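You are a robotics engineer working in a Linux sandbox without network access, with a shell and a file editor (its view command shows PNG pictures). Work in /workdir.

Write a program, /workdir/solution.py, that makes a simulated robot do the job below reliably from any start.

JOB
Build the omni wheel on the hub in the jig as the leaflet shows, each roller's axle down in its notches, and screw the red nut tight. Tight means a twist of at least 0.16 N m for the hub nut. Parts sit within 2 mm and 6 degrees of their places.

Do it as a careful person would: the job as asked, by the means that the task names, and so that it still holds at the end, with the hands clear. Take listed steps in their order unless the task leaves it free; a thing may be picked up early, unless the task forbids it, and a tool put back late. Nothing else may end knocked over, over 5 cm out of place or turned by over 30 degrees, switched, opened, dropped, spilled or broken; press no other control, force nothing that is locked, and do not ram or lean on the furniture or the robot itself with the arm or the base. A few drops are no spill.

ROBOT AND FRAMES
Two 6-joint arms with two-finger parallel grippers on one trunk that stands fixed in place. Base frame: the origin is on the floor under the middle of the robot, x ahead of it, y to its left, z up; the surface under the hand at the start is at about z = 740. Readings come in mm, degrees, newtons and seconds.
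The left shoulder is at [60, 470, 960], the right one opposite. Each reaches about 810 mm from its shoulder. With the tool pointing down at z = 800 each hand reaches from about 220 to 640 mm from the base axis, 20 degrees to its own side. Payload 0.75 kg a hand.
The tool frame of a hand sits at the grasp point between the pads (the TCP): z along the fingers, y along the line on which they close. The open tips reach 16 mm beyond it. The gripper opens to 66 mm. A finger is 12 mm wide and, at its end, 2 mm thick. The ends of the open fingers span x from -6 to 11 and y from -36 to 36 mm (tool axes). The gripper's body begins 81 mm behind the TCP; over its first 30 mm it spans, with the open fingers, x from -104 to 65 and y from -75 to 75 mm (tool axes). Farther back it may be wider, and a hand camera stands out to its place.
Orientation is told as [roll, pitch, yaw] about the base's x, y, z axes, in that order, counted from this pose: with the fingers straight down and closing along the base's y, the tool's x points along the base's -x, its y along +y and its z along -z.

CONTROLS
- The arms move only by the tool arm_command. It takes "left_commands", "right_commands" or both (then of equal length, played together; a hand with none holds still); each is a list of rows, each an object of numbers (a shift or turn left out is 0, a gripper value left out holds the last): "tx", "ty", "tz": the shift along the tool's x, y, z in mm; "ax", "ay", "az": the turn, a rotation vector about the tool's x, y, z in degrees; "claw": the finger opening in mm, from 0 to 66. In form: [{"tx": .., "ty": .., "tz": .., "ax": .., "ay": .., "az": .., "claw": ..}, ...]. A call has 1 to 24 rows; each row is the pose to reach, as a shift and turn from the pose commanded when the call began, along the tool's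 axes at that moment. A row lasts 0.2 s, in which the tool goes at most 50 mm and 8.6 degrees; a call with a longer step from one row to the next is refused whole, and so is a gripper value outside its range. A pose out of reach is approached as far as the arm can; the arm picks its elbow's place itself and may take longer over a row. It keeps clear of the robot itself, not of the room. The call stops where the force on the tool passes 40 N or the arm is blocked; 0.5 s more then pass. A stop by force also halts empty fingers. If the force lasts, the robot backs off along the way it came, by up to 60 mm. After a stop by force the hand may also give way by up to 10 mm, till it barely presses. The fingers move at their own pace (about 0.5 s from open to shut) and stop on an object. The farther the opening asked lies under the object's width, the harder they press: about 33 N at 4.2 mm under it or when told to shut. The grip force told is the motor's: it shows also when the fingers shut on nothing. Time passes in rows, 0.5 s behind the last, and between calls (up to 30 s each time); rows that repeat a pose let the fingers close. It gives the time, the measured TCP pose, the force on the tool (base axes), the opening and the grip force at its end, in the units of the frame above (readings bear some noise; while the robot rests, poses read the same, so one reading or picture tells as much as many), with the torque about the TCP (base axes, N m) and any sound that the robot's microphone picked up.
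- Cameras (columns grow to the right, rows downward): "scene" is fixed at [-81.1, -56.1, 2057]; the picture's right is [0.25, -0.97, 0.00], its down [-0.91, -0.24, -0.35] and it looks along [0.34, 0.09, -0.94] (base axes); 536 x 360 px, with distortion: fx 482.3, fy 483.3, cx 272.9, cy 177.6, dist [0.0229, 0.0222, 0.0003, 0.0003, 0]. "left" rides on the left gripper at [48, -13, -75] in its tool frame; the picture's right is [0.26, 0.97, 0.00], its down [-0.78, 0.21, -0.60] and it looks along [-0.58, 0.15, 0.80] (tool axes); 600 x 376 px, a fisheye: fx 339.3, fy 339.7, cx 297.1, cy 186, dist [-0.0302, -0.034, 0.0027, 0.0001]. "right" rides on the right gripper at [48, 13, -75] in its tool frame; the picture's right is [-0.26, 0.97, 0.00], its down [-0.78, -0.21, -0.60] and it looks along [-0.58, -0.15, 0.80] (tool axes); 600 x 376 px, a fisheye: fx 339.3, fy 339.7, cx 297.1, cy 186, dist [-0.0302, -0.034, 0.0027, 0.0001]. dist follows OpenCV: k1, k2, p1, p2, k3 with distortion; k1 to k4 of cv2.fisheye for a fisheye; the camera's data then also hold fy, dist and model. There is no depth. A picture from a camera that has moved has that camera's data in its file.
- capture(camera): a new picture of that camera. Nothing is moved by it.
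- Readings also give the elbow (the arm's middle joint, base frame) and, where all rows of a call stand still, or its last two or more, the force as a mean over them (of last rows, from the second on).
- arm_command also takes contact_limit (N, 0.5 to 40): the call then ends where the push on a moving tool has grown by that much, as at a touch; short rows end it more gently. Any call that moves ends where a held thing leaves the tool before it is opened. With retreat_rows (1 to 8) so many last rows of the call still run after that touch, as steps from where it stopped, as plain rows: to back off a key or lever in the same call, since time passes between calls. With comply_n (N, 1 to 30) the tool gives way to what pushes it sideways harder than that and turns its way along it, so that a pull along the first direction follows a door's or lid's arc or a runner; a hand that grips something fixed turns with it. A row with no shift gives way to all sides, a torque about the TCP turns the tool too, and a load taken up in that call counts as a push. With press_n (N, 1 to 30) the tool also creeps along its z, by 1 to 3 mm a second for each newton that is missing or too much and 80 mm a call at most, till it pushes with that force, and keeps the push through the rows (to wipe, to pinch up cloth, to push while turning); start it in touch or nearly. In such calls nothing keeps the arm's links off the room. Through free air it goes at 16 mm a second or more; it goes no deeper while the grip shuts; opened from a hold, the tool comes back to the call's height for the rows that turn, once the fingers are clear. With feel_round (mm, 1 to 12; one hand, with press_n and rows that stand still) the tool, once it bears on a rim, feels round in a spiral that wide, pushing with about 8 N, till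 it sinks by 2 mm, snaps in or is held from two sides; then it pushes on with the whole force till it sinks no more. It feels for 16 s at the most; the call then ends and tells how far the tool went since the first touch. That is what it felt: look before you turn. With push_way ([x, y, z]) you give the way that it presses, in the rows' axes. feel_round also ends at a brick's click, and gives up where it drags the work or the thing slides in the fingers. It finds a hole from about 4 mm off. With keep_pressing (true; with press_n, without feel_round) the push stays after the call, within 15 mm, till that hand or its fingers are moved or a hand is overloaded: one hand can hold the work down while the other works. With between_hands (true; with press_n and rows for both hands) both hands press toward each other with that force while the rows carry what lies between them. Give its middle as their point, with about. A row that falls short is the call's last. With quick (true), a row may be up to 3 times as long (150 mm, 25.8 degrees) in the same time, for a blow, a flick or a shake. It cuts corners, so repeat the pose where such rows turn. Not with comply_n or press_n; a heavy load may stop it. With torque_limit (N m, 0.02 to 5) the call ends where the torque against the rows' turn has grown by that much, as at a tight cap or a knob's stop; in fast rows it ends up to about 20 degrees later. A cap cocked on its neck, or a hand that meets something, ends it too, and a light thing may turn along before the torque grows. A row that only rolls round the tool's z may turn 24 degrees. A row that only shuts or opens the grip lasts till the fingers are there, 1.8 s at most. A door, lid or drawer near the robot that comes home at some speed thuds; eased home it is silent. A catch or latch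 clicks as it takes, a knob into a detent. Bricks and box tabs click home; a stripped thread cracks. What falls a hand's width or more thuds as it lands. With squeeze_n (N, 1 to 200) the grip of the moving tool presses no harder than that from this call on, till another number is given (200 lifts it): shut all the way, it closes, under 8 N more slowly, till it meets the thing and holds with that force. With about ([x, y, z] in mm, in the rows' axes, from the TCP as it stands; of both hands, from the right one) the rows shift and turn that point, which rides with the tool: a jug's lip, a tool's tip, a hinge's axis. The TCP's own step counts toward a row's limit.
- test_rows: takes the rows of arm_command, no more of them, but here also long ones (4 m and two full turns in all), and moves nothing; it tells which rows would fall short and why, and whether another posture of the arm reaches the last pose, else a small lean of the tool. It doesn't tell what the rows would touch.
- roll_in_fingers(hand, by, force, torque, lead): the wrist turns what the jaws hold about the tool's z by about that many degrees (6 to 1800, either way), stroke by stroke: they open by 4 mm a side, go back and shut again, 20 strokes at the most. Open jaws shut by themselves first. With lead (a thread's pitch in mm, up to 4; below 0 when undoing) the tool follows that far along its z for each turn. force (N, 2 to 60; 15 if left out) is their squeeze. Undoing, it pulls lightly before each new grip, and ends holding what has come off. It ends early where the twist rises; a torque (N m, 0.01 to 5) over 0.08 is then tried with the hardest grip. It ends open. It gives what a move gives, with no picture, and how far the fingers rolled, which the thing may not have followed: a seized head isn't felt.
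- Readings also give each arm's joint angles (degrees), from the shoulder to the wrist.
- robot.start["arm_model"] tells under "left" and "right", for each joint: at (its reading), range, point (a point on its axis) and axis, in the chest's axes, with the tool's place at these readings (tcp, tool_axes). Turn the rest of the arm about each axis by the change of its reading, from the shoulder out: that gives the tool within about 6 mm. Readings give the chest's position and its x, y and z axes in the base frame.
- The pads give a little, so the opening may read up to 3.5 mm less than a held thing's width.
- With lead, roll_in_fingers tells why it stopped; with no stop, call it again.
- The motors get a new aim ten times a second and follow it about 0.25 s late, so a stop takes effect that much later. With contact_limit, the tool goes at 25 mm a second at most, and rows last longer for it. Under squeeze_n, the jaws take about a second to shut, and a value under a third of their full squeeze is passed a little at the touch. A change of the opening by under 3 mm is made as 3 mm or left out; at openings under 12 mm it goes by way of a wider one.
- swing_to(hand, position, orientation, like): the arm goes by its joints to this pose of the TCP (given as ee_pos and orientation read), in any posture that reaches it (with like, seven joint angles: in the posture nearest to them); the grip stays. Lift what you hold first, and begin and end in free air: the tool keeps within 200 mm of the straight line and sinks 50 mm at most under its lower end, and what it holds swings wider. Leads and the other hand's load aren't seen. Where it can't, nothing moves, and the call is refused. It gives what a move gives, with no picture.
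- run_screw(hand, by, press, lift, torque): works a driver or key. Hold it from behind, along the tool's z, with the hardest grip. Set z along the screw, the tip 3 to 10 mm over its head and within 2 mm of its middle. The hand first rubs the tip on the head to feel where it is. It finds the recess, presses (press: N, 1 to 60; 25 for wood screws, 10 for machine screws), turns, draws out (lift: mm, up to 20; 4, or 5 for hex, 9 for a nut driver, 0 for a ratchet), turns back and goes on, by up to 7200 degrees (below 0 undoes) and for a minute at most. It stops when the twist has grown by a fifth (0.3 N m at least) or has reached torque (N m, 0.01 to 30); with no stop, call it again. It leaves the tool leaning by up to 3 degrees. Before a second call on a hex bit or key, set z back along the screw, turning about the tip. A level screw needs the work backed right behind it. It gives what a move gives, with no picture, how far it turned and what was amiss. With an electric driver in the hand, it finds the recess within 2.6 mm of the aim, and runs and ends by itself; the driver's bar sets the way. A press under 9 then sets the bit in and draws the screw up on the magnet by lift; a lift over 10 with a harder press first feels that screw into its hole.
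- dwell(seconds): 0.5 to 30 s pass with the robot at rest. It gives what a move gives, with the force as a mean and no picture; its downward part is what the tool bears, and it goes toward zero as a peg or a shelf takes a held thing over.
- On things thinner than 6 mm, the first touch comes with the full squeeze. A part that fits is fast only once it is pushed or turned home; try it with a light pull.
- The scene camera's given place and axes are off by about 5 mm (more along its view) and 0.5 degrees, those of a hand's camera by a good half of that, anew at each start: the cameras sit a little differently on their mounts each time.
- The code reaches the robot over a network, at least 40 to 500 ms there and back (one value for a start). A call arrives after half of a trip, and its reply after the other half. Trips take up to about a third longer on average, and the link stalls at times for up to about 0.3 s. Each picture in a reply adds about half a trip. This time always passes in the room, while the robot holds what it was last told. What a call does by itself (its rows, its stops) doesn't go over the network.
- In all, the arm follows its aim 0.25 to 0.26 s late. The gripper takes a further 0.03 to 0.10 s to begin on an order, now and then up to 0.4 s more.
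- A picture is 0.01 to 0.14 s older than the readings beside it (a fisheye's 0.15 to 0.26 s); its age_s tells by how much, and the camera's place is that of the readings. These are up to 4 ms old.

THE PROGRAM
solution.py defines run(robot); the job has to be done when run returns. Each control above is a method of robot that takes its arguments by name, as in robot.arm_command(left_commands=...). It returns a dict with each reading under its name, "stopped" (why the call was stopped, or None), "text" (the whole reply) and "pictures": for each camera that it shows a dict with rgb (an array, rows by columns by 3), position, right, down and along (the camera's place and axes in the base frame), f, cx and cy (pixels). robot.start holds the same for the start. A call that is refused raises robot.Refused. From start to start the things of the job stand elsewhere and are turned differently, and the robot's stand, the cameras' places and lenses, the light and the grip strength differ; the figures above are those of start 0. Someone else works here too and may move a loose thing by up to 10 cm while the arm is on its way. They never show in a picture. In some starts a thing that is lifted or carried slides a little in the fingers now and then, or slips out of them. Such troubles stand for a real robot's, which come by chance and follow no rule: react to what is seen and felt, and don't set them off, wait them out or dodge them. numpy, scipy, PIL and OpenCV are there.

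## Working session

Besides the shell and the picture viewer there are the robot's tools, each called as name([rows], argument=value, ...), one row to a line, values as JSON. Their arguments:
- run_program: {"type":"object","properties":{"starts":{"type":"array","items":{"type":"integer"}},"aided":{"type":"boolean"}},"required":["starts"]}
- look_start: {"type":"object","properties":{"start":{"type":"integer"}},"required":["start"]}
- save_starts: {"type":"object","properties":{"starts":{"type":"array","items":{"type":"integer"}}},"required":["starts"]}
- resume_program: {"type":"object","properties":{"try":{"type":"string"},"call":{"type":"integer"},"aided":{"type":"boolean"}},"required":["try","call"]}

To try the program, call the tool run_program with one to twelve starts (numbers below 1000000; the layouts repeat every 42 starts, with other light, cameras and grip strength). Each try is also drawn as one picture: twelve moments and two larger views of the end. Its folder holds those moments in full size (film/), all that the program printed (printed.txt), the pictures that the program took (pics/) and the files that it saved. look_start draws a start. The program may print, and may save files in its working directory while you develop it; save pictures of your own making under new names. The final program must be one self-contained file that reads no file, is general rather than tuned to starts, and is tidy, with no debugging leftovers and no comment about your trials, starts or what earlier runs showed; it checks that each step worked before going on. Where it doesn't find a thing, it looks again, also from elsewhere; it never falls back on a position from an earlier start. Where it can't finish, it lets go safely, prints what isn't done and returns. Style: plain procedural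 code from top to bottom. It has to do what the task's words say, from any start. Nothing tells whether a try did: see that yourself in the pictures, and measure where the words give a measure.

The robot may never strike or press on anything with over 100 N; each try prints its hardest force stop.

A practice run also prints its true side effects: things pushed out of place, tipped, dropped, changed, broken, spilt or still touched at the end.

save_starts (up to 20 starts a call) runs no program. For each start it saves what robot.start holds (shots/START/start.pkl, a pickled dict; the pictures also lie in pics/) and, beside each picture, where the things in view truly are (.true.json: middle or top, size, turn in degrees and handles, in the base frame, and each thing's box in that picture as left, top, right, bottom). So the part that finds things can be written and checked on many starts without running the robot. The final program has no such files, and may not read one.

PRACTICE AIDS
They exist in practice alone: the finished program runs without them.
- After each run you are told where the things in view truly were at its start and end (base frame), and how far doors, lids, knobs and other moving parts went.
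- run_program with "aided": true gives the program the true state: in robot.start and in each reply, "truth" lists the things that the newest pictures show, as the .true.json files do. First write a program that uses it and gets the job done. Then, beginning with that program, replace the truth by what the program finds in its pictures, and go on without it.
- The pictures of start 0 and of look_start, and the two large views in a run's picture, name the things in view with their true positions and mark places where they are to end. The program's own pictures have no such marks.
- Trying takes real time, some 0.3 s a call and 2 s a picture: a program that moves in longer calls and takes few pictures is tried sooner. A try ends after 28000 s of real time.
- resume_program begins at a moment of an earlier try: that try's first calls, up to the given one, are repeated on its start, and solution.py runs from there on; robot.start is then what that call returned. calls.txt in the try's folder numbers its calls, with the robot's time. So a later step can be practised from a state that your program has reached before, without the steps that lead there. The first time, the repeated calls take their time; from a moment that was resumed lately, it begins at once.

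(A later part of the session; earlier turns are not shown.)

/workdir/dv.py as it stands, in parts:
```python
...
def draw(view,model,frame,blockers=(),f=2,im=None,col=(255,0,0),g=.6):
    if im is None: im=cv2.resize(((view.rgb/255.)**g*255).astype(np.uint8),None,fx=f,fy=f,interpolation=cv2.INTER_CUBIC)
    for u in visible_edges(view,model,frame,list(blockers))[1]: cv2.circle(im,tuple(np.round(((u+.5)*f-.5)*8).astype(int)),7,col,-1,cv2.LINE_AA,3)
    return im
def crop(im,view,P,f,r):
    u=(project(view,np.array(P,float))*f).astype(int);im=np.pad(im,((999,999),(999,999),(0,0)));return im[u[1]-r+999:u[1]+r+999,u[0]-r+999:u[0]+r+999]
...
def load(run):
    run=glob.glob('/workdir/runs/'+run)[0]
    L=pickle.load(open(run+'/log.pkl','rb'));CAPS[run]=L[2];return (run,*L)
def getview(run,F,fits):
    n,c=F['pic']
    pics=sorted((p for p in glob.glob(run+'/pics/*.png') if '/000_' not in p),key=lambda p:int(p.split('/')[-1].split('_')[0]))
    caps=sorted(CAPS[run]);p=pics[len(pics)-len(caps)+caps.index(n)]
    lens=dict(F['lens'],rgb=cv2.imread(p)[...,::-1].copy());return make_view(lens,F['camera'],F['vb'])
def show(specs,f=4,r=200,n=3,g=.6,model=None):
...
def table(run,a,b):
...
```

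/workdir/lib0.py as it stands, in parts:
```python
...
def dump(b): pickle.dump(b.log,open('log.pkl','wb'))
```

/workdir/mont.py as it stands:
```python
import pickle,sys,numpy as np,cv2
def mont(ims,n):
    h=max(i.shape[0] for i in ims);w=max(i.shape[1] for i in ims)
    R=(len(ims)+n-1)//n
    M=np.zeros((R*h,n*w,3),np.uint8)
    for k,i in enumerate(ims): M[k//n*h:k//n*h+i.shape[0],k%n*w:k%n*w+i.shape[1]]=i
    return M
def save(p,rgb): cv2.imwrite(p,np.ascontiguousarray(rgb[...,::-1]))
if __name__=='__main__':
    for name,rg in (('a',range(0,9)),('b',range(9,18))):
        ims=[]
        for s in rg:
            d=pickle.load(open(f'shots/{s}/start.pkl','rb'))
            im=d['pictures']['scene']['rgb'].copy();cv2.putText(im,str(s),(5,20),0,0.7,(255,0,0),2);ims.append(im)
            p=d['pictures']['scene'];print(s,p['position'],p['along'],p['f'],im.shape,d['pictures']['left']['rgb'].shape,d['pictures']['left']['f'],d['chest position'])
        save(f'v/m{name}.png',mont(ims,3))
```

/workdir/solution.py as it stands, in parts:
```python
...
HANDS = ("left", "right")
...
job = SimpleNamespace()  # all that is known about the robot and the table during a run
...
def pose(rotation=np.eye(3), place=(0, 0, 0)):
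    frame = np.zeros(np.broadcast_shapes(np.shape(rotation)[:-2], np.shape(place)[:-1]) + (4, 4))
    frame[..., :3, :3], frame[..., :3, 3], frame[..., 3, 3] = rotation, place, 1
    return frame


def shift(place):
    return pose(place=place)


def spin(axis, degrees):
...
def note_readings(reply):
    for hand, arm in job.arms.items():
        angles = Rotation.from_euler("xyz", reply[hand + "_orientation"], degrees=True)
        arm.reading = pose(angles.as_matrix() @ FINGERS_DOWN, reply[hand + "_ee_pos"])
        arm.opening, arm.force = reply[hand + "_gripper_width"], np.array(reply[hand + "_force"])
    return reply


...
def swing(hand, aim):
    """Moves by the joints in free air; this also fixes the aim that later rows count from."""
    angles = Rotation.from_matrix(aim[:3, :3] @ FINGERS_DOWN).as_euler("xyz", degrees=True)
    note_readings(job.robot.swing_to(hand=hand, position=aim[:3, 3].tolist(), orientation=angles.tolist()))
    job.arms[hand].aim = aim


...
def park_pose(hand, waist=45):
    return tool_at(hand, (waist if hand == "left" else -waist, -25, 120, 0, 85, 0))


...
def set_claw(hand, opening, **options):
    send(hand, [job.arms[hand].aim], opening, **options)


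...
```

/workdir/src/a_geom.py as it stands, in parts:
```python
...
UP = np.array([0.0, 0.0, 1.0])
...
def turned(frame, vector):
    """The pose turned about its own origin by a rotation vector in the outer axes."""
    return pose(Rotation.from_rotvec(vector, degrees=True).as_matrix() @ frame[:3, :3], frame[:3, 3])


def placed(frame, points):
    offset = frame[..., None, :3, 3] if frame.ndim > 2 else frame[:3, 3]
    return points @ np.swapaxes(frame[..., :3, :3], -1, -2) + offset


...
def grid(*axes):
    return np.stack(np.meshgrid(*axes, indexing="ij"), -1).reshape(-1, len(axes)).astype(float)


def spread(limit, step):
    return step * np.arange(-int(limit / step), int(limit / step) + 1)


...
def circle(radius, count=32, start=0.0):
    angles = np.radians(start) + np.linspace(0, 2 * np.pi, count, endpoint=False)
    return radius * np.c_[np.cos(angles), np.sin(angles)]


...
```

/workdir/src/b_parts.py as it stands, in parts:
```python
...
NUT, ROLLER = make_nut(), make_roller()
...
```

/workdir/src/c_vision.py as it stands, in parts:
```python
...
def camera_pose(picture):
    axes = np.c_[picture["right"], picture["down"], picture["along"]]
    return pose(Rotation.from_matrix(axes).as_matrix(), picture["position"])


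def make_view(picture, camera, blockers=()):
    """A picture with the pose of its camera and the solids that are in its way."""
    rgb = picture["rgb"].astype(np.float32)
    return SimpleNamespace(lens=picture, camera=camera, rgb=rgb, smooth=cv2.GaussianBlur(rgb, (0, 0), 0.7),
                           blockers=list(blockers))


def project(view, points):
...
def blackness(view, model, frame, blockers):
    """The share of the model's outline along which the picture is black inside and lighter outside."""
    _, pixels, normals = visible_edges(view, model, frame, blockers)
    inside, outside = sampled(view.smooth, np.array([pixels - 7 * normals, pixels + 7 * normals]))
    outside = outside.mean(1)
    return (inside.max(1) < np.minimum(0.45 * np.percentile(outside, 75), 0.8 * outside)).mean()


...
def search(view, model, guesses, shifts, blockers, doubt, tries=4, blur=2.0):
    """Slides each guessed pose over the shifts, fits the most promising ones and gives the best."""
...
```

```bash
cd /workdir && grep -A75 'checkpoint 9' runs/025_start17/log.txt | grep -v -e nudge | cut -c1-150
```

```text
 375   518 === checkpoint 9
 375   518 locate roller
 375   518 -> roller[349. 200. 752.]
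 375   518 plan_move roller[349. 200. 752.] [.] -> plan(left 2.5 g5 <[533.8  19.4 783.4] y45.2 t0.1>)
 375   518 take roller[349. 200. 752.] plan(left 2.5 g5 <[533.8  19.4 783.4] y45.2 t0.1>)
 377   526  travel right <[ 186.9 -583.6 1008.4] y138.0 t1.3> err [ 1.3 -1.   1.9] [ 0.  -0.1  0. ] j [-45. -25. 120.   0.  85.  -0.] True
 380   539  travel left <[361.3 194.4 797.4] y-5.9 t21.9> err [-0.   1.7 -0.2] [0.3 0.1 0.2] j [-37.  50.  76. -12.  78. 153.] True
 381   539  fit roller #381 33 0.52 d [13.2 -5.8 16.5] own [ -2.5 -14.9  15.9] rot [-0.8 -0.   7.4]
 381   539 -> False
 381   539 locate roller
 381   539  survey
 384   553   travel left <[ 186.   586.5 1006.6] y-137.6 t5.7> err [1.6 0.2 3.3] [ 0.2 -0.2 -0.1] j [ 45. -25. 119.   0.  85.  -0.] True
 385   553  examine roller[348. 200. 752.] 50
 387   562   travel left <[341.6 203.7 816.9] y150.0 t5.0> err [-1.4  1.5 -0.3] [ 0.1  0.2 -0.2] j [-41.  29. 104.  -6.  44. -10.] True
 388   562   fit roller #388 41 0.66 d [ 3.   0.7 -2.1] own [ 1.  -2.9 -2.1] rot [-2.2  0.  -5. ]
 388   562  -> True
 388   562 -> roller[351. 201. 752.]
 388   562 plan_move roller[351. 201. 752.] [.] -> plan(left 2.3 g5 <[533.8  19.4 783.4] y45.2 t0.1>)
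 388   562 take roller[351. 201. 752.] plan(left 2.3 g5 <[533.8  19.4 783.4] y45.2 t0.1>)
 390   570  travel left <[364.3 194.  797.1] y-8.6 t23.3> err [-1.   0.9 -0.8] [0.5 0.3 0. ] j [-37.  52.  74. -11.  80. 156.] True
 391   570  fit roller #391 31 0.55 d [-12.9  -6.  -17.2] own [ -9.8  12.2 -16. ] rot [-0.2 -0.  -5.3]
 391   570 -> False
 391   570 locate roller
 391   570  survey
 394   584   travel left <[ 186.   586.5 1008.7] y-137.6 t5.7> err [-0.1  1.4  3.2] [ 0.1 -0.2 -0. ] j [ 45. -25. 119.  -0.  85.   0.] True
 395   584  examine roller[348. 200. 752.] 50
 397   592   travel left <[341.6 203.7 816.9] y150.0 t5.0> err [-1.2  2.  -1.2] [ 0.3  0.3 -0.1] j [-41.  30. 104.  -6.  44. -10.] True
 398   592   fit roller #398 42 0.66 d [-2.   3.4  8.7] own [ 2.6 -3.   8.7] rot [0.4 0.  2.2]
 398   592  -> True
 398   592 -> roller[346. 203. 752.]
 398   592 plan_move roller[346. 203. 752.] [.] -> plan(left 1.5 g21 None)
 398   592 take roller[346. 203. 752.] plan(left 1.5 g21 None)
 399   601  travel left <[349.4 203.2 801.3] y170.2 t0.4> err [-1.   0.1  0.7] [ 0.1  0.  -0. ] j [-40.  33.  99.  -7.  50. -28.] True
 400   601  fit roller #400 41 0.64 d [-1.  -5.4  5.2] own [-0.1 -5.5  5.2] rot [0.9 0.  0.6]
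 401   602  travel left <[348.2 197.2 795.3] y170.8 t0.5> err [-1.8  1.6 -0.5] [0.1 0.4 0.3] j [-41.  34.  98.  -7.  51. -30.] True
 402   602  fit roller #402 35 0.61 d [-0.6 -0.2 -0.7] own [-0.5 -0.3 -0.7] rot [1.4 0.  0.9]
 407   607  glide left [344.5 197.9 750. ] [ 0.  0. -1.] 8 -> 8.0
 410   610  glide left [344.5 197.9 750. ] [ 0.  0. -1.] 0.3 -> 0.8
 411   613  set_claw left 0 -> None
 412   614  set_claw left 51.0 -> None
 413   616  move_straight left [-0.1 -1.  30. ] -> True
 413   616 -> False
 413   616 locate roller
 413   616  survey
 415   624   travel left <[186.  586.5 993.4] y-137.6 t5.7> err [1.3 0.4 1.8] [ 0.1 -0.2 -0. ] j [ 45. -25. 120.  -0.  85.  -0.] True
 416   624  examine roller[348. 200. 752.] 50
 418   632   travel left <[341.6 203.7 816.9] y150.0 t5.0> err [-0.5  1.3  0. ] [0.3 0.2 0.1] j [-41.  30. 104.  -6.  44. -10.] True
 419   632   fit roller #419 41 0.64 d [-7.3  6.  18.6] own [ 8.4 -4.3 18.6] rot [ 0. -0.  3.]
 419   632  -> False
 419   632  survey
 421   640   travel left <[ 186.   586.5 1006.6] y-137.6 t5.7> err [0.9 0.3 2.3] [ 0.1 -0.3 -0.1] j [ 45. -25. 120.  -0.  85.   0.] True
 422   640  examine roller[ 638. -428.  752.] 75
 423   646   travel right <[ 603.4 -428.   909.9] y-180.0 t5.0> err [-0.8  0.3  0.8] [ 0.  -0.2  0.2] j [ 4. 48. 53.  1. 75.  6.] True
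 424   646   fit roller #424 31 0.50 d [-8.  11.4 19. ] own [12.2  6.7 19. ] rot [0.1 0.  3.7]
 424   646  -> False
 424   646  survey
 425   652   travel right <[ 186.9 -583.6 1008.4] y138.0 t1.3> err [ 0.5 -1.   3.1] [-0.2 -0.4 -0.1] j [-45. -25. 119.   0.  85.  -0.] True
 426   652  examine roller[ 664. -426.  752.] 50
 427   658   travel right <[ 625.  -426.   882.5] y-180.0 t10.0> err [-0.9 -0.2  0.1] [0.1 0.1 0.2] j [ 4. 50. 54.  0. 67.  7.] True
 428   658   fit roller #428 45 0.70 d [ 15.   17.1 -27.8] own [ 15.   17.1 -27.8] rot [1.  0.  0.6]
 428   658  -> False
 428   658  survey
 429   664   travel right <[ 186.9 -583.6 1008.4] y138.0 t1.3> err [ 0.4 -1.   2.3] [-0.1 -0.3 -0.1] j [-45. -25. 120.   0.  85.  -0.] True
 430   664  examine roller[646. 328. 752.] 75
 431   670   travel left <[597.8 328.  906.3] y-180.0 t10.0> err [-1.7 -0.9  0.5] [ 0.2  0.1 -0.2] j [-14.  50.  50.  -1.  75. -17.] True
 432   670   fit roller #432 24 0.39 d [ 4.2 11.7 16.2] own [ 4.2 11.7 16.2] rot [-0.9 -0.1 -0.6]
 432   670  -> False
 432   670  survey
```

```bash
cd /workdir && python3 -c "
from dv import *
show([('025_start17',k) for k in (381,388,391,400,402,419)],f=3,r=190,n=3)
table('025_start13',27,36)
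" ; awk '$1>=67 && $1<=80' runs/025_start13/log.txt | grep -v nudge | cut -c1-190; ls runs/025_start13/film
```

```text
left [-32.42  70.28  48.55 -37.17  21.83  64.91]
29 1 dAim [ 2.2 -5.5 -3. ] dRd [ 2.4 -4.4 -3.6] dja [-0.35  1.46 -2.39  0.57] djr [-0.29  1.34 -1.95  0.11] off [ 0.2   0.09  1.45 -0.31] Fz 6.1
30 1 dAim [ 3.3 -3.9 -3.3] dRd [ 4.1 -3.6 -3.7] dja [-0.15  1.58 -2.57  0.75] djr [-0.08  1.71 -2.8   0.85] off [ 0.27  0.23  1.22 -0.21] Fz 5.6
31 1 dAim [ 2.5 -4.  -3.7] dRd [ 2.4 -2.9  1.1] dja [-0.2   1.56 -2.46  0.66] djr [-0.03  0.91 -2.26  1.51] off [ 0.44 -0.42  1.42  0.64] Fz 17.1
32 1 dAim [-0.3  4.3  2.6] dRd [-0.2 -0.3  0.2] dja [ 0.34 -1.    1.52 -0.27] djr [0.07 0.01 0.02 0.11] off [ 0.17  0.59 -0.09  1.02] Fz 9.3
33 1 dAim [-0.5 -3.3 -2.6] dRd [ 0.2  0.3 -0.2] dja [-0.31  0.67 -0.85 -0.01] djr [-0.02  0.02 -0.06  0.01] off [ 0.46 -0.07  0.69  1.04] Fz 12.6
34 1 dAim [ 0.9 -1.5 -2.6] dRd [-0.4 -0.1 -0.5] dja [-0.08  0.72 -0.95  0.16] djr [ 0.01  0.16 -0.41  0.62] off [ 0.54 -0.63  1.24  1.5 ] Fz 3.0
35 0 dAim [-0.6  4.9  5. ] dRd [-0.1  0.   0.1] dja [ 0.54 -1.05  0.74  1.5 ] djr [ 0.02 -0.01  0.01  0.06] off [0.02 0.41 0.51 0.06] Fz 7.1
36 1 dAim [-0. -0.  0.] dRd [0. 0. 0.] dja [-0. -0.  0. -0.] djr [0. 0. 0. 0.] off [0.02 0.41 0.51 0.06] Fz 7.5
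  67   144   move_straight left [-13.8  17.4  20.2] -> True
  67   144  -> False
  67   144 locate notched plate
  67   144  examine notched plate[ 426. -194.  740.] 80
  69   151   travel left <[ 167.9  594.5 1010.9] y-133.5 t3.9> err [2.  1.9 1.4] [-0.  0.  0.] j [ 45. -24. 119.   0.  85.  -0.] True
  71   158   travel right <[ 412.2 -202.   834.3] y-150.0 t5.0> err [-0.6 -1.1  0.8] [-0.1  0.1  0.2] j [34. 38. 86.  2. 53.  6.] True
  72   158   fit notched plate #72 759 0.94 d [-0.2  7.4  2.9] own [7.2 1.5 2.9] rot [-0.8  0.4 -1.2]
  72   158  -> True
  72   158 -> notched plate[ 426. -187.  740.]
  72   158 plan_move notched plate[ 426. -187.  740.] [.] -> plan(right 13.6 g114 <[529.7  83.9 771.7] y0.6 t0.0>)
  72   158 rehearse plan(right 13.6 g114 <[529.7  83.9 771.7] y0.6 t0.0>)
  73   164  travel right <[525.6  76.5 870.5] y-119.4 t45.0> err [-0.5 -2.1 -1.9] [-0.4  0.   0. ] j [ 45.  70.  30.  17.  38. -21.] True
  74   164  fit hub #74 33 0.33 d [ 4.1 22.   9.7] own [ 4.4 22.   9.7] rot [ 7.4 -0.  11.4]
  74   164 -> False
  74   164 locate notched plate
  74   164 -> notched plate[ 426. -187.  740.]
  74   164 plan_move notched plate[ 426. -187.  740.] [.] -> plan(right 13.6 g114 <[529.7  83.9 771.7] y0.6 t0.0>)
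  74   164 rehearse plan(right 13.6 g114 <[529.7  83.9 771.7] y0.6 t0.0>)
  75   167  travel right <[525.6  76.5 870.5] y-119.4 t45.0> err [ 0.4 -0.9  2.7] [-0.2 -0.2  0.3] j [ 45.  70.  29.  18.  38. -21.] True
  76   167  fit hub #76 17 0.50 d [  4.6 -14.3  18.2] own [  4.4 -14.3  18.2] rot [-1.2 -2.5 -0.2]
  76   167 -> False
  76   167 locate notched plate
  76   167 -> notched plate[ 426. -187.  740.]
  76   167 plan_move notched plate[ 426. -187.  740.] [.] -> plan(right 13.6 g114 <[529.7  83.9 771.7] y0.6 t0.0>)
  76   167 rehearse plan(right 13.6 g114 <[529.7  83.9 771.7] y0.6 t0.0>)
  77   170  travel right <[525.6  76.5 870.5] y-119.4 t45.0> err [-0.2 -1.3 -3.4] [-0.6  0.4  0.1] j [ 45.  71.  29.  17.  39. -21.] True
  78   170  fit hub #78 28 0.38 d [ 0.2 13.3  7.9] own [ 0.3 13.3  7.9] rot [-2.5  5.6 13.3]
  78   170 -> False
  78   170 locate notched plate
  78   170 -> notched plate[ 426. -187.  740.]
  78   170 plan_move notched plate[ 426. -187.  740.] [.] -> plan(right 13.6 g114 <[529.7  83.9 771.7] y0.6 t0.0>)
  78   170 rehearse plan(right 13.6 g114 <[529.7  83.9 771.7] y0.6 t0.0>)
  79   173  travel right <[525.6  76.5 870.5] y-119.4 t45.0> err [ 0.4 -0.7 -3.2] [-0.3  0.2  0. ] j [ 45.  71.  29.  18.  38. -21.] True
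  80   173  fit hub #80 23 0.28 d [-4.3 15.9 13.6] own [-4.1 16.  13.6] rot [ 6.9  4.7 13.8]
  80   173 -> False
  80   173 locate notched plate
  80   173 -> notched plate[ 426. -187.  740.]
  80   173 plan_move notched plate[ 426. -187.  740.] [.] -> plan(right 13.6 g114 <[529.7  83.9 771.7] y0.6 t0.0>)
  80   173 rehearse plan(right 13.6 g114 <[529.7  83.9 771.7] y0.6 t0.0>)
00_0s.png
01_12s.png
02_31s.png
03_43s.png
04_52s.png
05_76s.png
06_92s.png
07_111s.png
08_132s.png
09_150s.png
10_179s.png
11_196s.png
```

View /workdir/v/a.png

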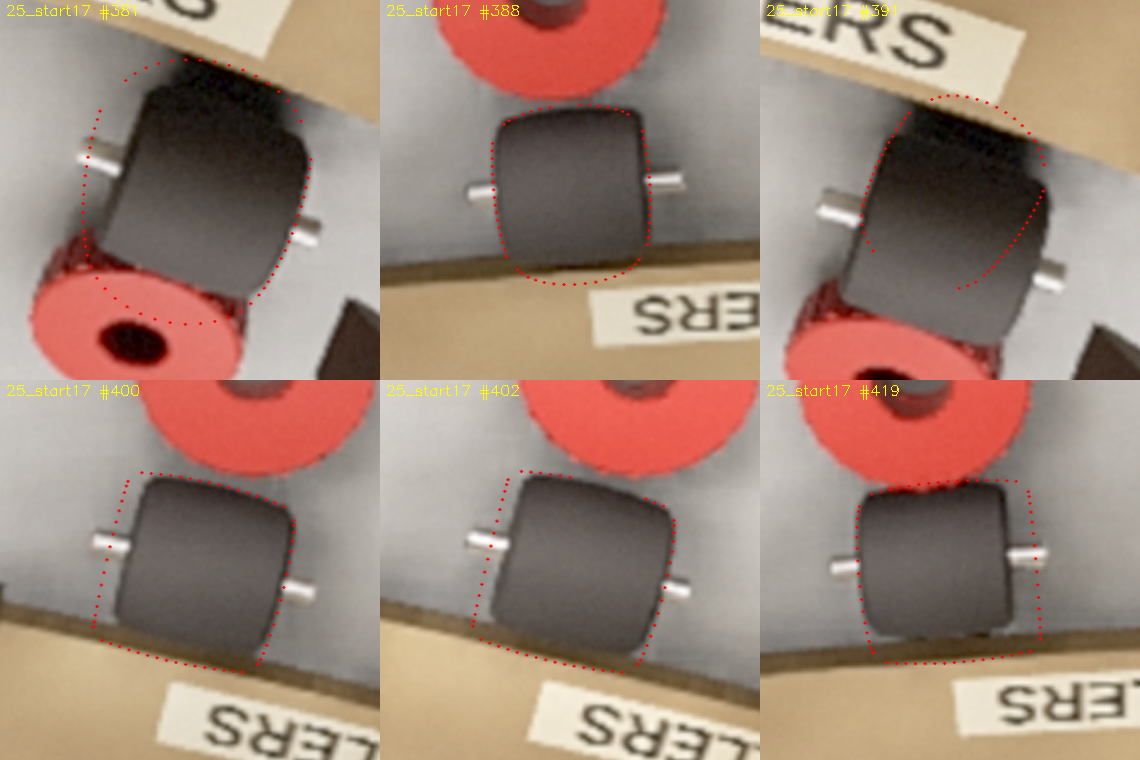

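View /workdir/runs/025_start13/film.png

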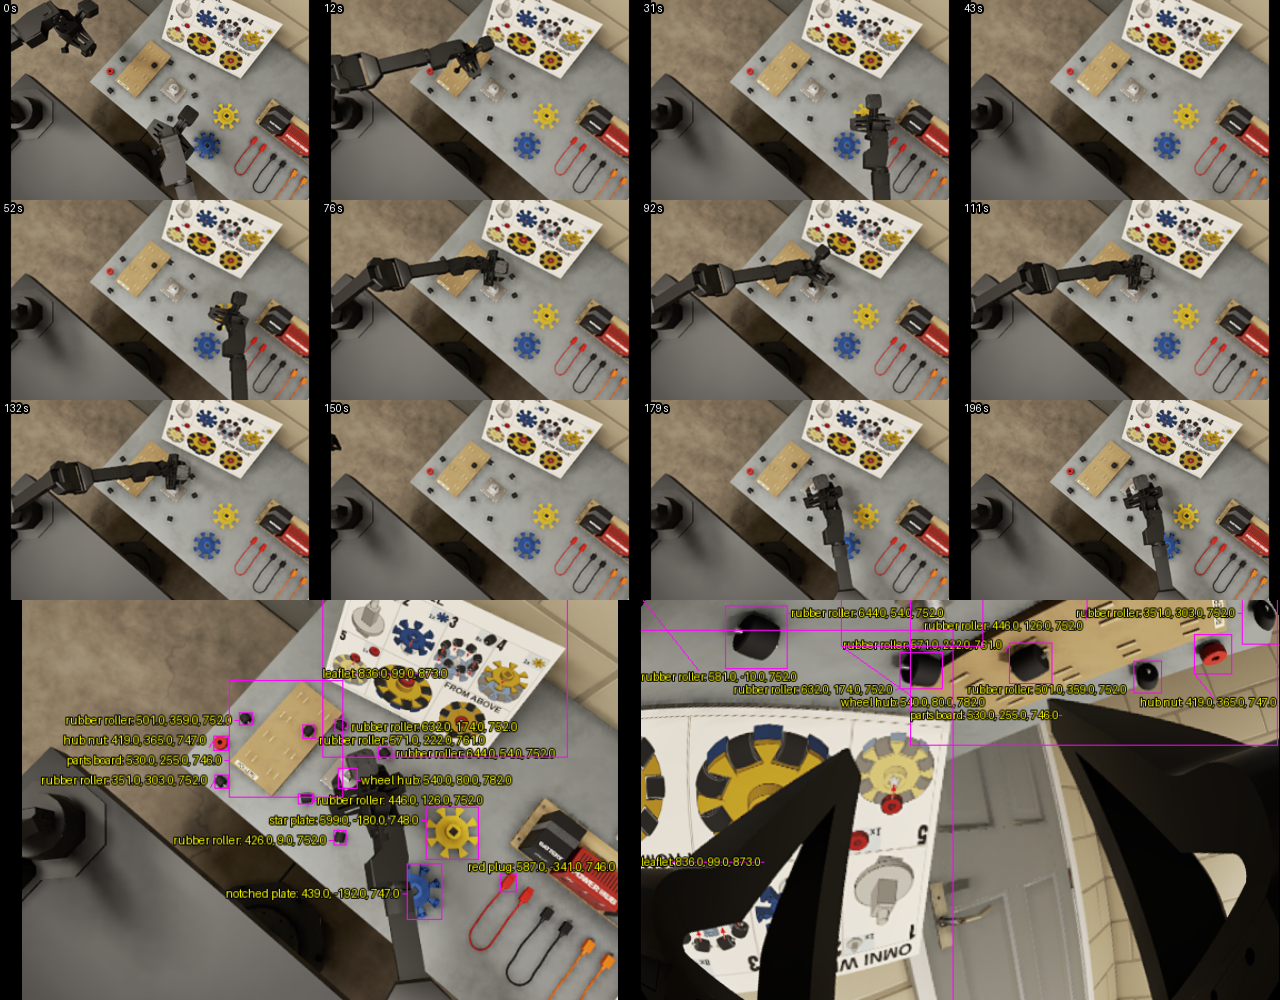

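```bash
cd /workdir && cat > x2.py <<'EOF'

def run(robot):
    job.robot, job.things, job.fixtures, job.rejected = robot, [], [], []
    job.arms = {hand: SimpleNamespace(turn=np.eye(3), offset=np.zeros(3), sway=0, parked=True, held=None) for hand in HANDS}
    note_readings(robot.start)
    import pickle
    out=[]
    for a,b,s in (('left','right',1),('right','left',-1)):
        for h in HANDS: swing(h,park_pose(h))
        z=np.array([0,.8*s,-.6]);x=np.array([0,-.6*s,-.8])
        swing(b,pose(np.c_[x,np.cross(z,x),z],(400,-130*s,1000)))
        for yaw in ((0,-90,-180,90) if s>0 else (0,90)):
            try: swing(a,shift((400,110*s,900))@spin('z',yaw)@spin('y',180))
            except robot.Refused as e: print(e);continue
            set_claw(a,46)
            p=robot.capture(camera=b)['pictures'][b]
            out.append((a,yaw,job.arms[a].reading,job.arms[a].opening,p))
    pickle.dump(out,open('grip.pkl','wb'))
EOF
cat src/[a-y]_*.py x2.py > solution.py; awk '$1>=405 && $1<=413' runs/025_start17/log.txt | cut -c1-150; python3 -c "
from dv import *
run,f,m,t=load('025_start17')
for n,k,kw,r in m:
    if 409<=n<=412: print(n,r['left_gripper_width'],r['left_gripper_force'])
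print([(x['name'],x['centre'],x['yaw']) for x in t[402] if x['centre'][1]>150],[(x['name'],x['centre'],x['yaw']) for x in t[419] if x['centre'][1]>150])
"
```

```text
 405   606   nudge [ 0.1 -0.  -6. ] got [ 0.7 -0.2 -5.9] F 3.8 off 
 406   606   nudge [-0.3  0.2 -4.8] got [ 1.4 -1.  -3.3] F 4.3 off 
 407   607   nudge [-0.5  0.2 -1.5] got [-0.2 -0.7 -1.5] F 4.1 off 
 407   607  glide left [344.5 197.9 750. ] [ 0.  0. -1.] 8 -> 8.0
 408   608   nudge [-0.5  0.7 -3. ] got [ 0.8 -0.8 -2. ] F 5.6 off 
 409   609   nudge [-0.6  0.8 -3. ] got [-0.5  0.2 -3.7] F 4.9 off 
 410   610   nudge [-0.3  0.6 -2. ] got [-0.6  0.7 -1.5] F 4.7 off 
 410   610  glide left [344.5 197.9 750. ] [ 0.  0. -1.] 0.3 -> 0.8
 411   613  set_claw left 0 -> None
 412   614  set_claw left 51.0 -> None
 413   616  move_straight left [-0.1 -1.  30. ] -> True
 413   616 -> False
 413   616 locate roller
 413   616  survey
409 50.0 0.0
410 50.0 0.0
411 0.0 6.4
412 50.8 0.0
[('rubber roller', [342.0, 199.0, 752.0], -11.0), ('hub nut', [312.0, 204.0, 747.0], 63.0), ('parts board', [490.0, 183.0, 746.0], -101.0)] [('rubber roller', [340.0, 199.0, 752.0], -11.0), ('hub nut', [312.0, 204.0, 747.0], 63.0), ('parts board', [490.0, 183.0, 746.0], -101.0)]
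```

run_program(starts=[0], aided=true)

```text
start 0: the program ran to its end; ended at 42 s after 24 calls; force stops 0; side effects: none; picture: runs/026_start0/film.png
truly, at the start (base frame, mm): notched plate middle [354.0, -203.0, 747.0], turned -7.0 degrees; star plate middle [511.0, -94.0, 748.0], turned 75.0 degrees; rubber roller middle [399.0, 320.0, 752.0], turned -122.0 degrees; rubber roller middle [576.0, 162.0, 752.0], turned 13.0 degrees; rubber roller middle [362.0, -50.0, 752.0], turned 2.0 degrees; rubber roller middle [278.0, 309.0, 752.0], turned -11.0 degrees; rubber roller middle [307.0, -5.0, 752.0], turned 162.0 degrees; rubber roller middle [418.0, 219.0, 761.0], turned 142.0 degrees; rubber roller middle [527.0, 77.0, 752.0], turned 63.0 degrees; rubber roller middle [647.0, 276.0, 752.0], turned -48.0 degrees; hub nut middle [287.0, -59.0, 747.0], turned -79.0 degrees; wheel hub middle [440.0, 30.0, 782.0], turned -90.0 degrees; parts board middle [430.0, 205.0, 746.0], turned -90.0 degrees; red lead middle [393.0, -415.0, 743.0]; red plug middle [486.0, -391.0, 746.0], turned -90.0 degrees; red plug middle [486.0, -439.0, 746.0], turned -90.0 degrees
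truly, at the end (base frame, mm): notched plate middle [354.0, -203.0, 747.0], turned -7.0 degrees; star plate middle [511.0, -94.0, 748.0], turned 75.0 degrees; rubber roller middle [399.0, 320.0, 752.0], turned -122.0 degrees; rubber roller middle [576.0, 162.0, 752.0], turned 13.0 degrees; rubber roller middle [362.0, -50.0, 752.0], turned 2.0 degrees; rubber roller middle [278.0, 309.0, 752.0], turned -11.0 degrees; rubber roller middle [307.0, -5.0, 752.0], turned 162.0 degrees; rubber roller middle [418.0, 219.0, 761.0], turned 142.0 degrees; rubber roller middle [527.0, 77.0, 752.0], turned 63.0 degrees; hub nut middle [287.0, -59.0, 747.0], turned -79.0 degrees; wheel hub middle [440.0, 30.0, 782.0], turned -90.0 degrees; parts board middle [430.0, 205.0, 746.0], turned -90.0 degrees; red plug middle [486.0, -391.0, 746.0], turned -90.0 degrees; leaflet middle [732.0, -52.0, 873.0], turned -86.0 degrees; red lead middle [393.0, -415.0, 743.0]; red plug middle [486.0, -439.0, 746.0], turned -90.0 degrees
```

```bash
cd /workdir && cat > e24.py <<'EOF'
from dv import *
out=pickle.load(open('runs/026_start0/grip.pkl','rb'))
ims=[]
for a,yaw,rd,op,p in out:
    v=make_view(p,camera_pose(p));f=2
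    im=cv2.resize(((v.rgb/255.)**.55*255).astype(np.uint8),None,fx=f,fy=f,interpolation=cv2.INTER_CUBIC)
    ax=0 if abs(rd[1,1])>.7 else 1
    e=np.eye(3)[ax]
    for z in range(-220,21,20):
        for u in range(-120,121,20):
            q=(project(v,placed(rd,e*u+UP*z))*f).astype(int)
            cv2.circle(im,tuple(q),2,(255,0,0) if u and z else (0,255,0),-1)
            if u==120 and z%40==0: cv2.putText(im,str(z),tuple(q),0,.4,(255,255,0),1)
            if z==20 and u%40==0: cv2.putText(im,str(u),tuple(q+(-8,14)),0,.4,(255,255,0),1)
    im=crop(im,v,placed(rd,UP*-85),f,330)[:,50:-50].copy()
    cv2.putText(im,'%s %d axis %s'%(a,yaw,'xy'[ax]),(5,15),0,.5,(255,255,0),1);ims.append(im)
save('v/a.png',mont(ims,3))
EOF
python3 e24.py
```

```text
(no output)
```

View /workdir/v/a.png

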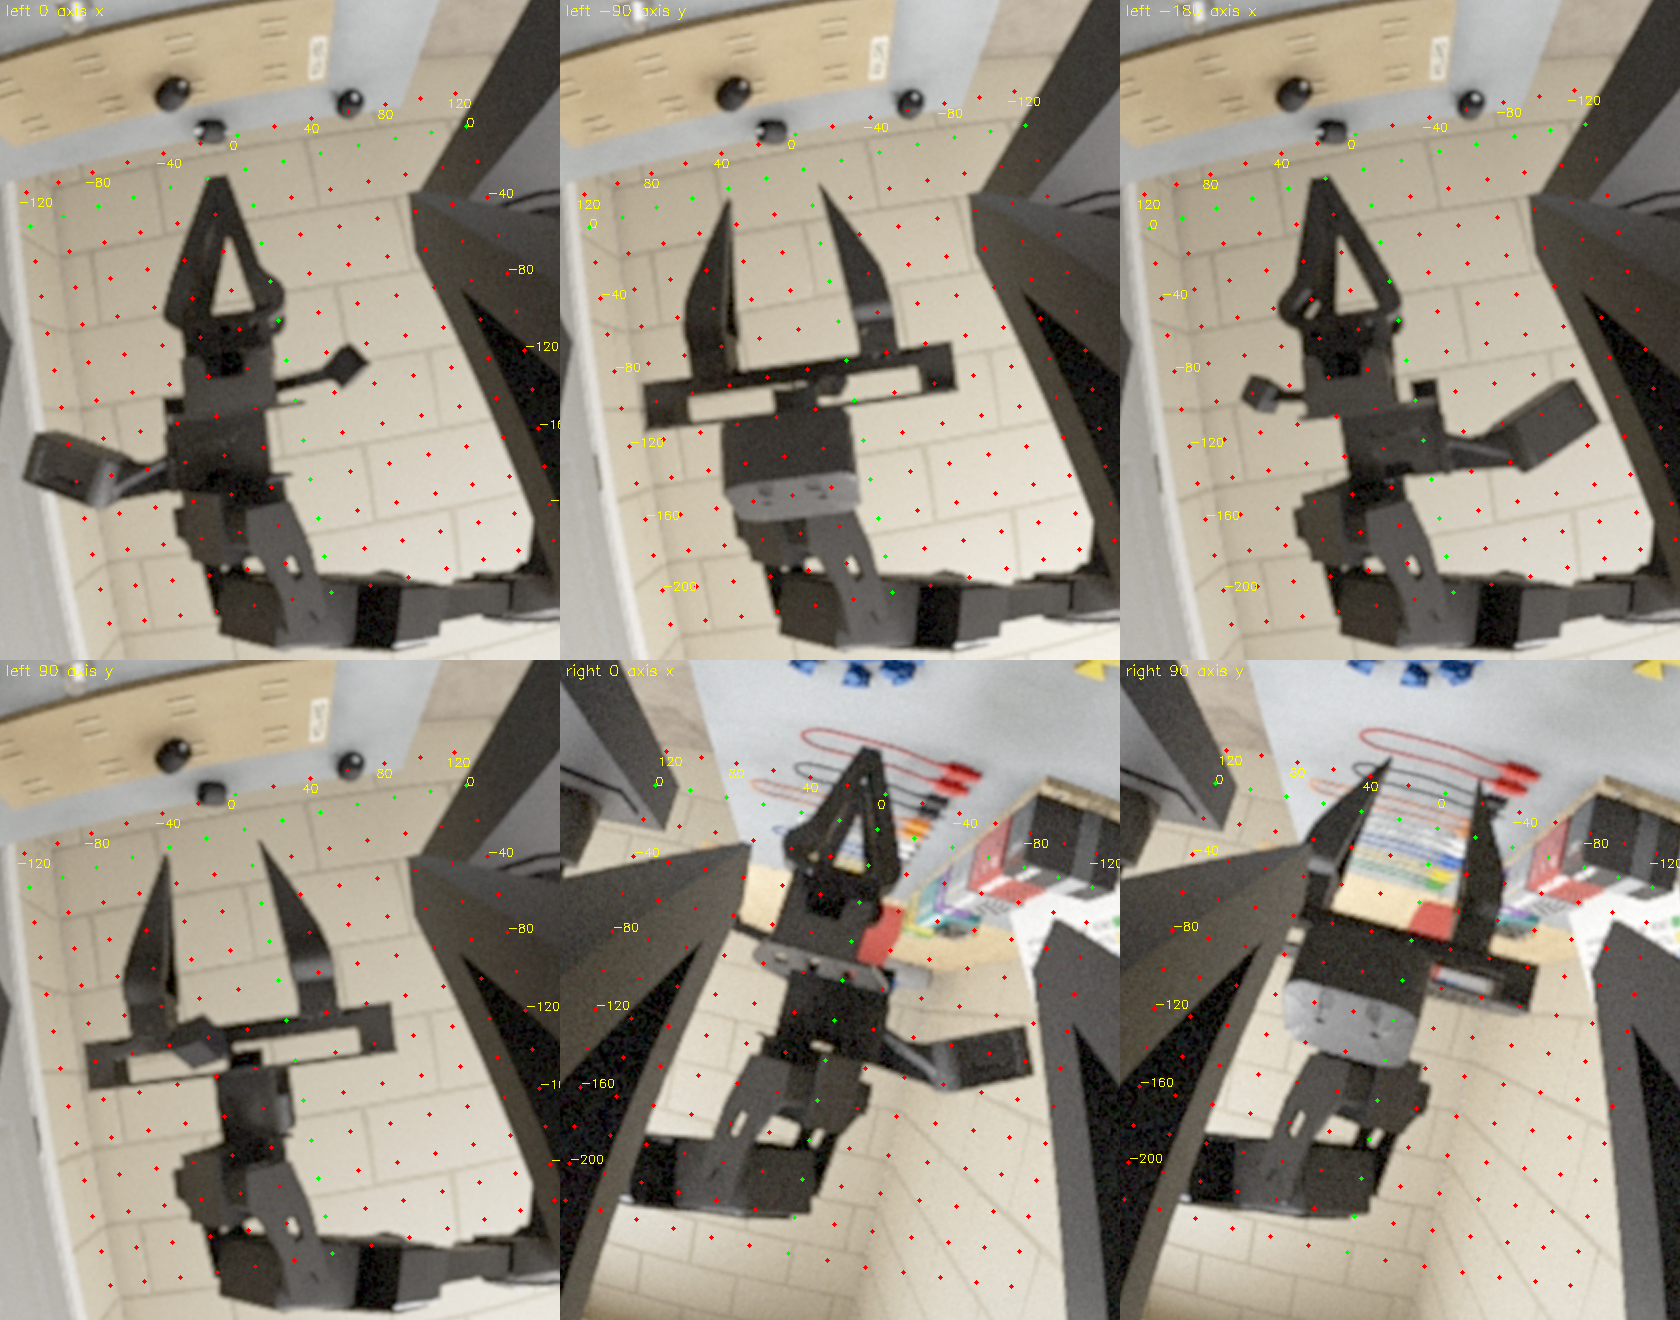

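```bash
cd /workdir && cat > e25.py <<'EOF'
from dv import *
def bleached(view,lo,w,gain):
    s=cv2.GaussianBlur(view.rgb,(0,0),0.7)
    sat=np.ptp(s,axis=2)/(s.max(2)+15)
    top=np.percentile(s.mean(2),80)*gain
    k=np.clip((sat-lo)/w,0,1)[...,None]
    return make_view(dict(view.lens,rgb=view.rgb+k*(top-view.rgb).clip(0)),view.camera,view.blockers)
if __name__=='__main__':
  rows=[]
  for r in sorted(glob.glob('runs/02[45]*')):
    run,fits,moves,truth=load(r[5:])
    hub=[t for n in sorted(truth) if truth[n] for t in truth[n] if t['name']=='wheel hub'][0]['centre']
    off=np.array(hub[:2])-[F for F in fits if F['model']=='hub'][0]['guess'][:2,3]
    for F in fits:
        if F['doubt'][0]!=15 or F['model']!='roller' or F['guess'][2,3]>765 or F['count']<10: continue
        T=truth[F['pic'][0]] or []
        c=np.array([t['centre'][:2] for t in T if t['name']=='rubber roller' and t['centre'][2]<770]).reshape(-1,2)
        d=norm(c-F['pose'][:2,3]-off,axis=1).min() if len(c) else 999
        if F['share']>.9 and F['pic'][0]%4: continue
        v=getview(run,F,fits);row=[d,F['share'],F['pose'][2,3]-F['guess'][2,3]]
        for lo,w,g in ((.18,.15,.8),(.22,.1,.6)):
            b=bleached(v,lo,w,g)
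            s=search(b,ROLLER,[turned(F['guess'],UP*y) for y in (-12,0,12)],grid(spread(20,2),spread(20,2),spread(16,8)),F['blockers'],F['doubt'])
            row+=[s.share,s.pose[2,3]-F['guess'][2,3],blackness(b,ROLLER,s.pose,F['blockers']) if s.count else 0]
        rows.append((run[-11:],F['pic'][0],*row))
  A=np.array([r[2:] for r in rows]);g=(A[:,0]<22)&(A[:,1]>.9)
  print(g.sum());print(np.percentile(A[g],[0,5,50,95,100],axis=0));print('dz diff',np.percentile(A[g][:,[4,7]]-A[g][:,[2]],[0,5,50,95,100],axis=0))
  for r in rows:
    if (r[2]<22 and min(r[3],r[5])<.9) or (r[2]>=22 and r[5]>.6 and r[7]>.7): print(r[:2],np.array(r[2:]))
EOF
time python3 e25.py
```

```text
29
[[ 0.44  0.91 -3.86  0.68 -7.39  0.76  0.77 -4.19  0.84]
 [ 0.62  0.93 -2.17  0.85 -3.19  0.87  0.85 -3.21  0.94]
 [ 3.3   1.   -0.23  0.98 -0.26  1.    0.98 -0.19  1.  ]
 [13.    1.    2.54  1.    2.02  1.    1.    1.86  1.  ]
 [18.15  1.    7.43  1.    7.43  1.    1.    7.43  1.  ]]
dz diff [[-6.21 -3.  ]
 [-2.22 -1.7 ]
 [ 0.    0.  ]
 [ 0.26  0.05]
 [ 0.4   0.15]]
('024_start16', 320) [4.07 0.91 1.1  0.8  0.93 0.84 0.8  0.91 0.84]
('024_start27', 373) [ 2.22  0.88 -0.12  0.97 -9.49  1.    0.97 -8.88  0.9 ]
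('/024_start9', 21) [11.86  0.85  6.11  0.85  6.11  1.    0.85  6.11  1.  ]
('/024_start9', 23) [ 2.06  0.9  -1.73  0.9  -1.73  0.87  0.9  -1.73  0.87]
('/024_start9', 224) [ 2.    0.87  0.59  0.95 -1.11  0.98  0.94 -0.9   0.98]
('/024_start9', 226) [ 1.56  0.87  1.05  0.87 -1.75  1.    0.89 -1.71  1.  ]
('/024_start9', 427) [614.27   0.79 -17.7    0.82 -18.53   0.79   0.81 -17.62   0.68]
('/024_start9', 433) [610.18   0.8  -11.43   0.88 -14.67   0.82   0.86 -14.46   0.76]
('/024_start9', 451) [ 3.22  0.77 -2.34  0.88 -1.35  0.97  0.88 -1.7   0.95]
('/024_start9', 457) [ 9.26  0.78  3.35  0.84 -1.66  0.95  0.84 -1.59  0.95]
('/024_start9', 459) [ 8.65  0.73 -2.49  0.89 -5.62  0.95  0.86 -5.49  0.95]
('/024_start9', 465) [ 2.52  0.8  -2.46  0.84 -2.03  0.95  0.84 -1.92  0.95]
('/024_start9', 467) [ 9.17  0.67  3.12  0.89 -0.31  0.95  0.86 -0.29  0.95]
('/024_start9', 473) [ 2.68  0.8  -2.37  0.81 -1.7   0.95  0.83 -1.62  0.95]
('/024_start9', 475) [ 5.71  0.64  1.18  0.92 -0.32  0.95  0.92 -0.29  0.95]
('/024_start9', 487) [ 3.19  0.73 -2.51  0.88 -1.04  0.95  0.86 -1.03  0.95]
('025_start17', 97) [ 5.93  0.82 10.83  0.84 -0.79  0.92  0.92 -0.49  0.9 ]
('025_start17', 97) [  5.48   0.89 -10.61   0.91  -9.9    0.95   0.93 -10.81   0.95]
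('025_start17', 99) [ 10.27   0.67   5.83   0.9  -10.15   0.97   0.95 -10.66   0.82]
('025_start17', 101) [ 5.18  0.71  0.06  0.65 -4.19  0.89  0.71 -1.18  0.85]
('025_start17', 107) [ 3.28  0.79 -0.69  0.73  0.91  0.87  0.79 -0.22  1.  ]
('025_start17', 381) [14.26  0.52 16.54  0.55  0.96  0.86  0.5   1.23  0.91]
('025_start17', 388) [ 2.37  0.66 -2.15  0.68 -5.51  0.91  0.55 -6.97  0.89]
('025_start17', 391) [ 15.02   0.55 -17.22   0.55   1.54   0.61   0.52   0.28   0.72]
('025_start17', 398) [ 4.56  0.66  8.69  0.84 -3.08  0.91  0.89 -2.59  0.9 ]
('025_start17', 400) [  7.42   0.64   5.23   0.92 -11.17   0.97   0.98 -11.58   0.81]
('025_start17', 402) [  8.01   0.61  -0.74   0.94 -16.83   0.98   0.96 -17.05   0.75]
('025_start17', 419) [ 8.43  0.64 18.58  0.81 -1.26  0.97  0.85 -2.27  0.92]
('025_start17', 437) [ 2.55  0.6  -2.54  0.59 -6.1   0.97  0.58 -1.93  0.84]
('025_start58', 132) [ 2.82  0.89 -2.35  0.92 -1.64  0.77  0.92 -2.15  0.97]
('025_start58', 384) [ 1.44  1.   -1.18  0.68 -7.39  0.76  0.77 -4.19  0.95]
('/025_start9', 21) [ 2.62  0.77 -1.75  0.77 -1.75  0.88  0.77 -1.75  0.88]
('/025_start9', 188) [ 2.6   0.87  0.05  0.92 -3.11  1.    0.92 -2.98  1.  ]
('/025_start9', 387) [11.35  0.62 -1.24  0.62 -1.09  0.88  0.62 -1.09  0.88]
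('/025_start9', 389) [ 4.12  0.83 -1.59  0.84 -1.6   0.92  0.84 -1.6   0.92]
('/025_start9', 391) [ 4.44  0.84 -0.88  0.84 -0.88  0.86  0.84 -0.88  0.86]
real	0m22.598s
user	0m21.965s
sys	0m1.062s
```

```bash
cd /workdir && cat > e26.py <<'EOF'
from dv import *
from e25 import bleached
ims=[]
for r,k in (('025_start17',381),('025_start17',391),('025_start17',437),('025_start17',101),('025_start17',388),('025_start9',387),('025_start58',384),('025_start17',107)):
    run,fits,moves,truth=load(r);F=[F for F in fits if F['pic'][0]==k and F['model']=='roller'][0]
    v=getview(run,F,fits);b=bleached(v,.22,.1,.6)
    s=search(b,ROLLER,[turned(F['guess'],UP*y) for y in (-12,0,12)],grid(spread(20,2),spread(20,2),spread(16,8)),F['blockers'],F['doubt'])
    for w,p in ((v,F['pose']),(b,s.pose)):
        im=crop(draw(w,ROLLER,p,F['blockers'],2),v,s.pose[:3,3],2,130).copy();cv2.putText(im,r[-7:]+' #%d'%k,(5,15),0,.5,(255,255,0),1);ims.append(im)
save('v/a.png',mont(ims,4))
EOF
python3 e26.py
```

```text
(no output)
```

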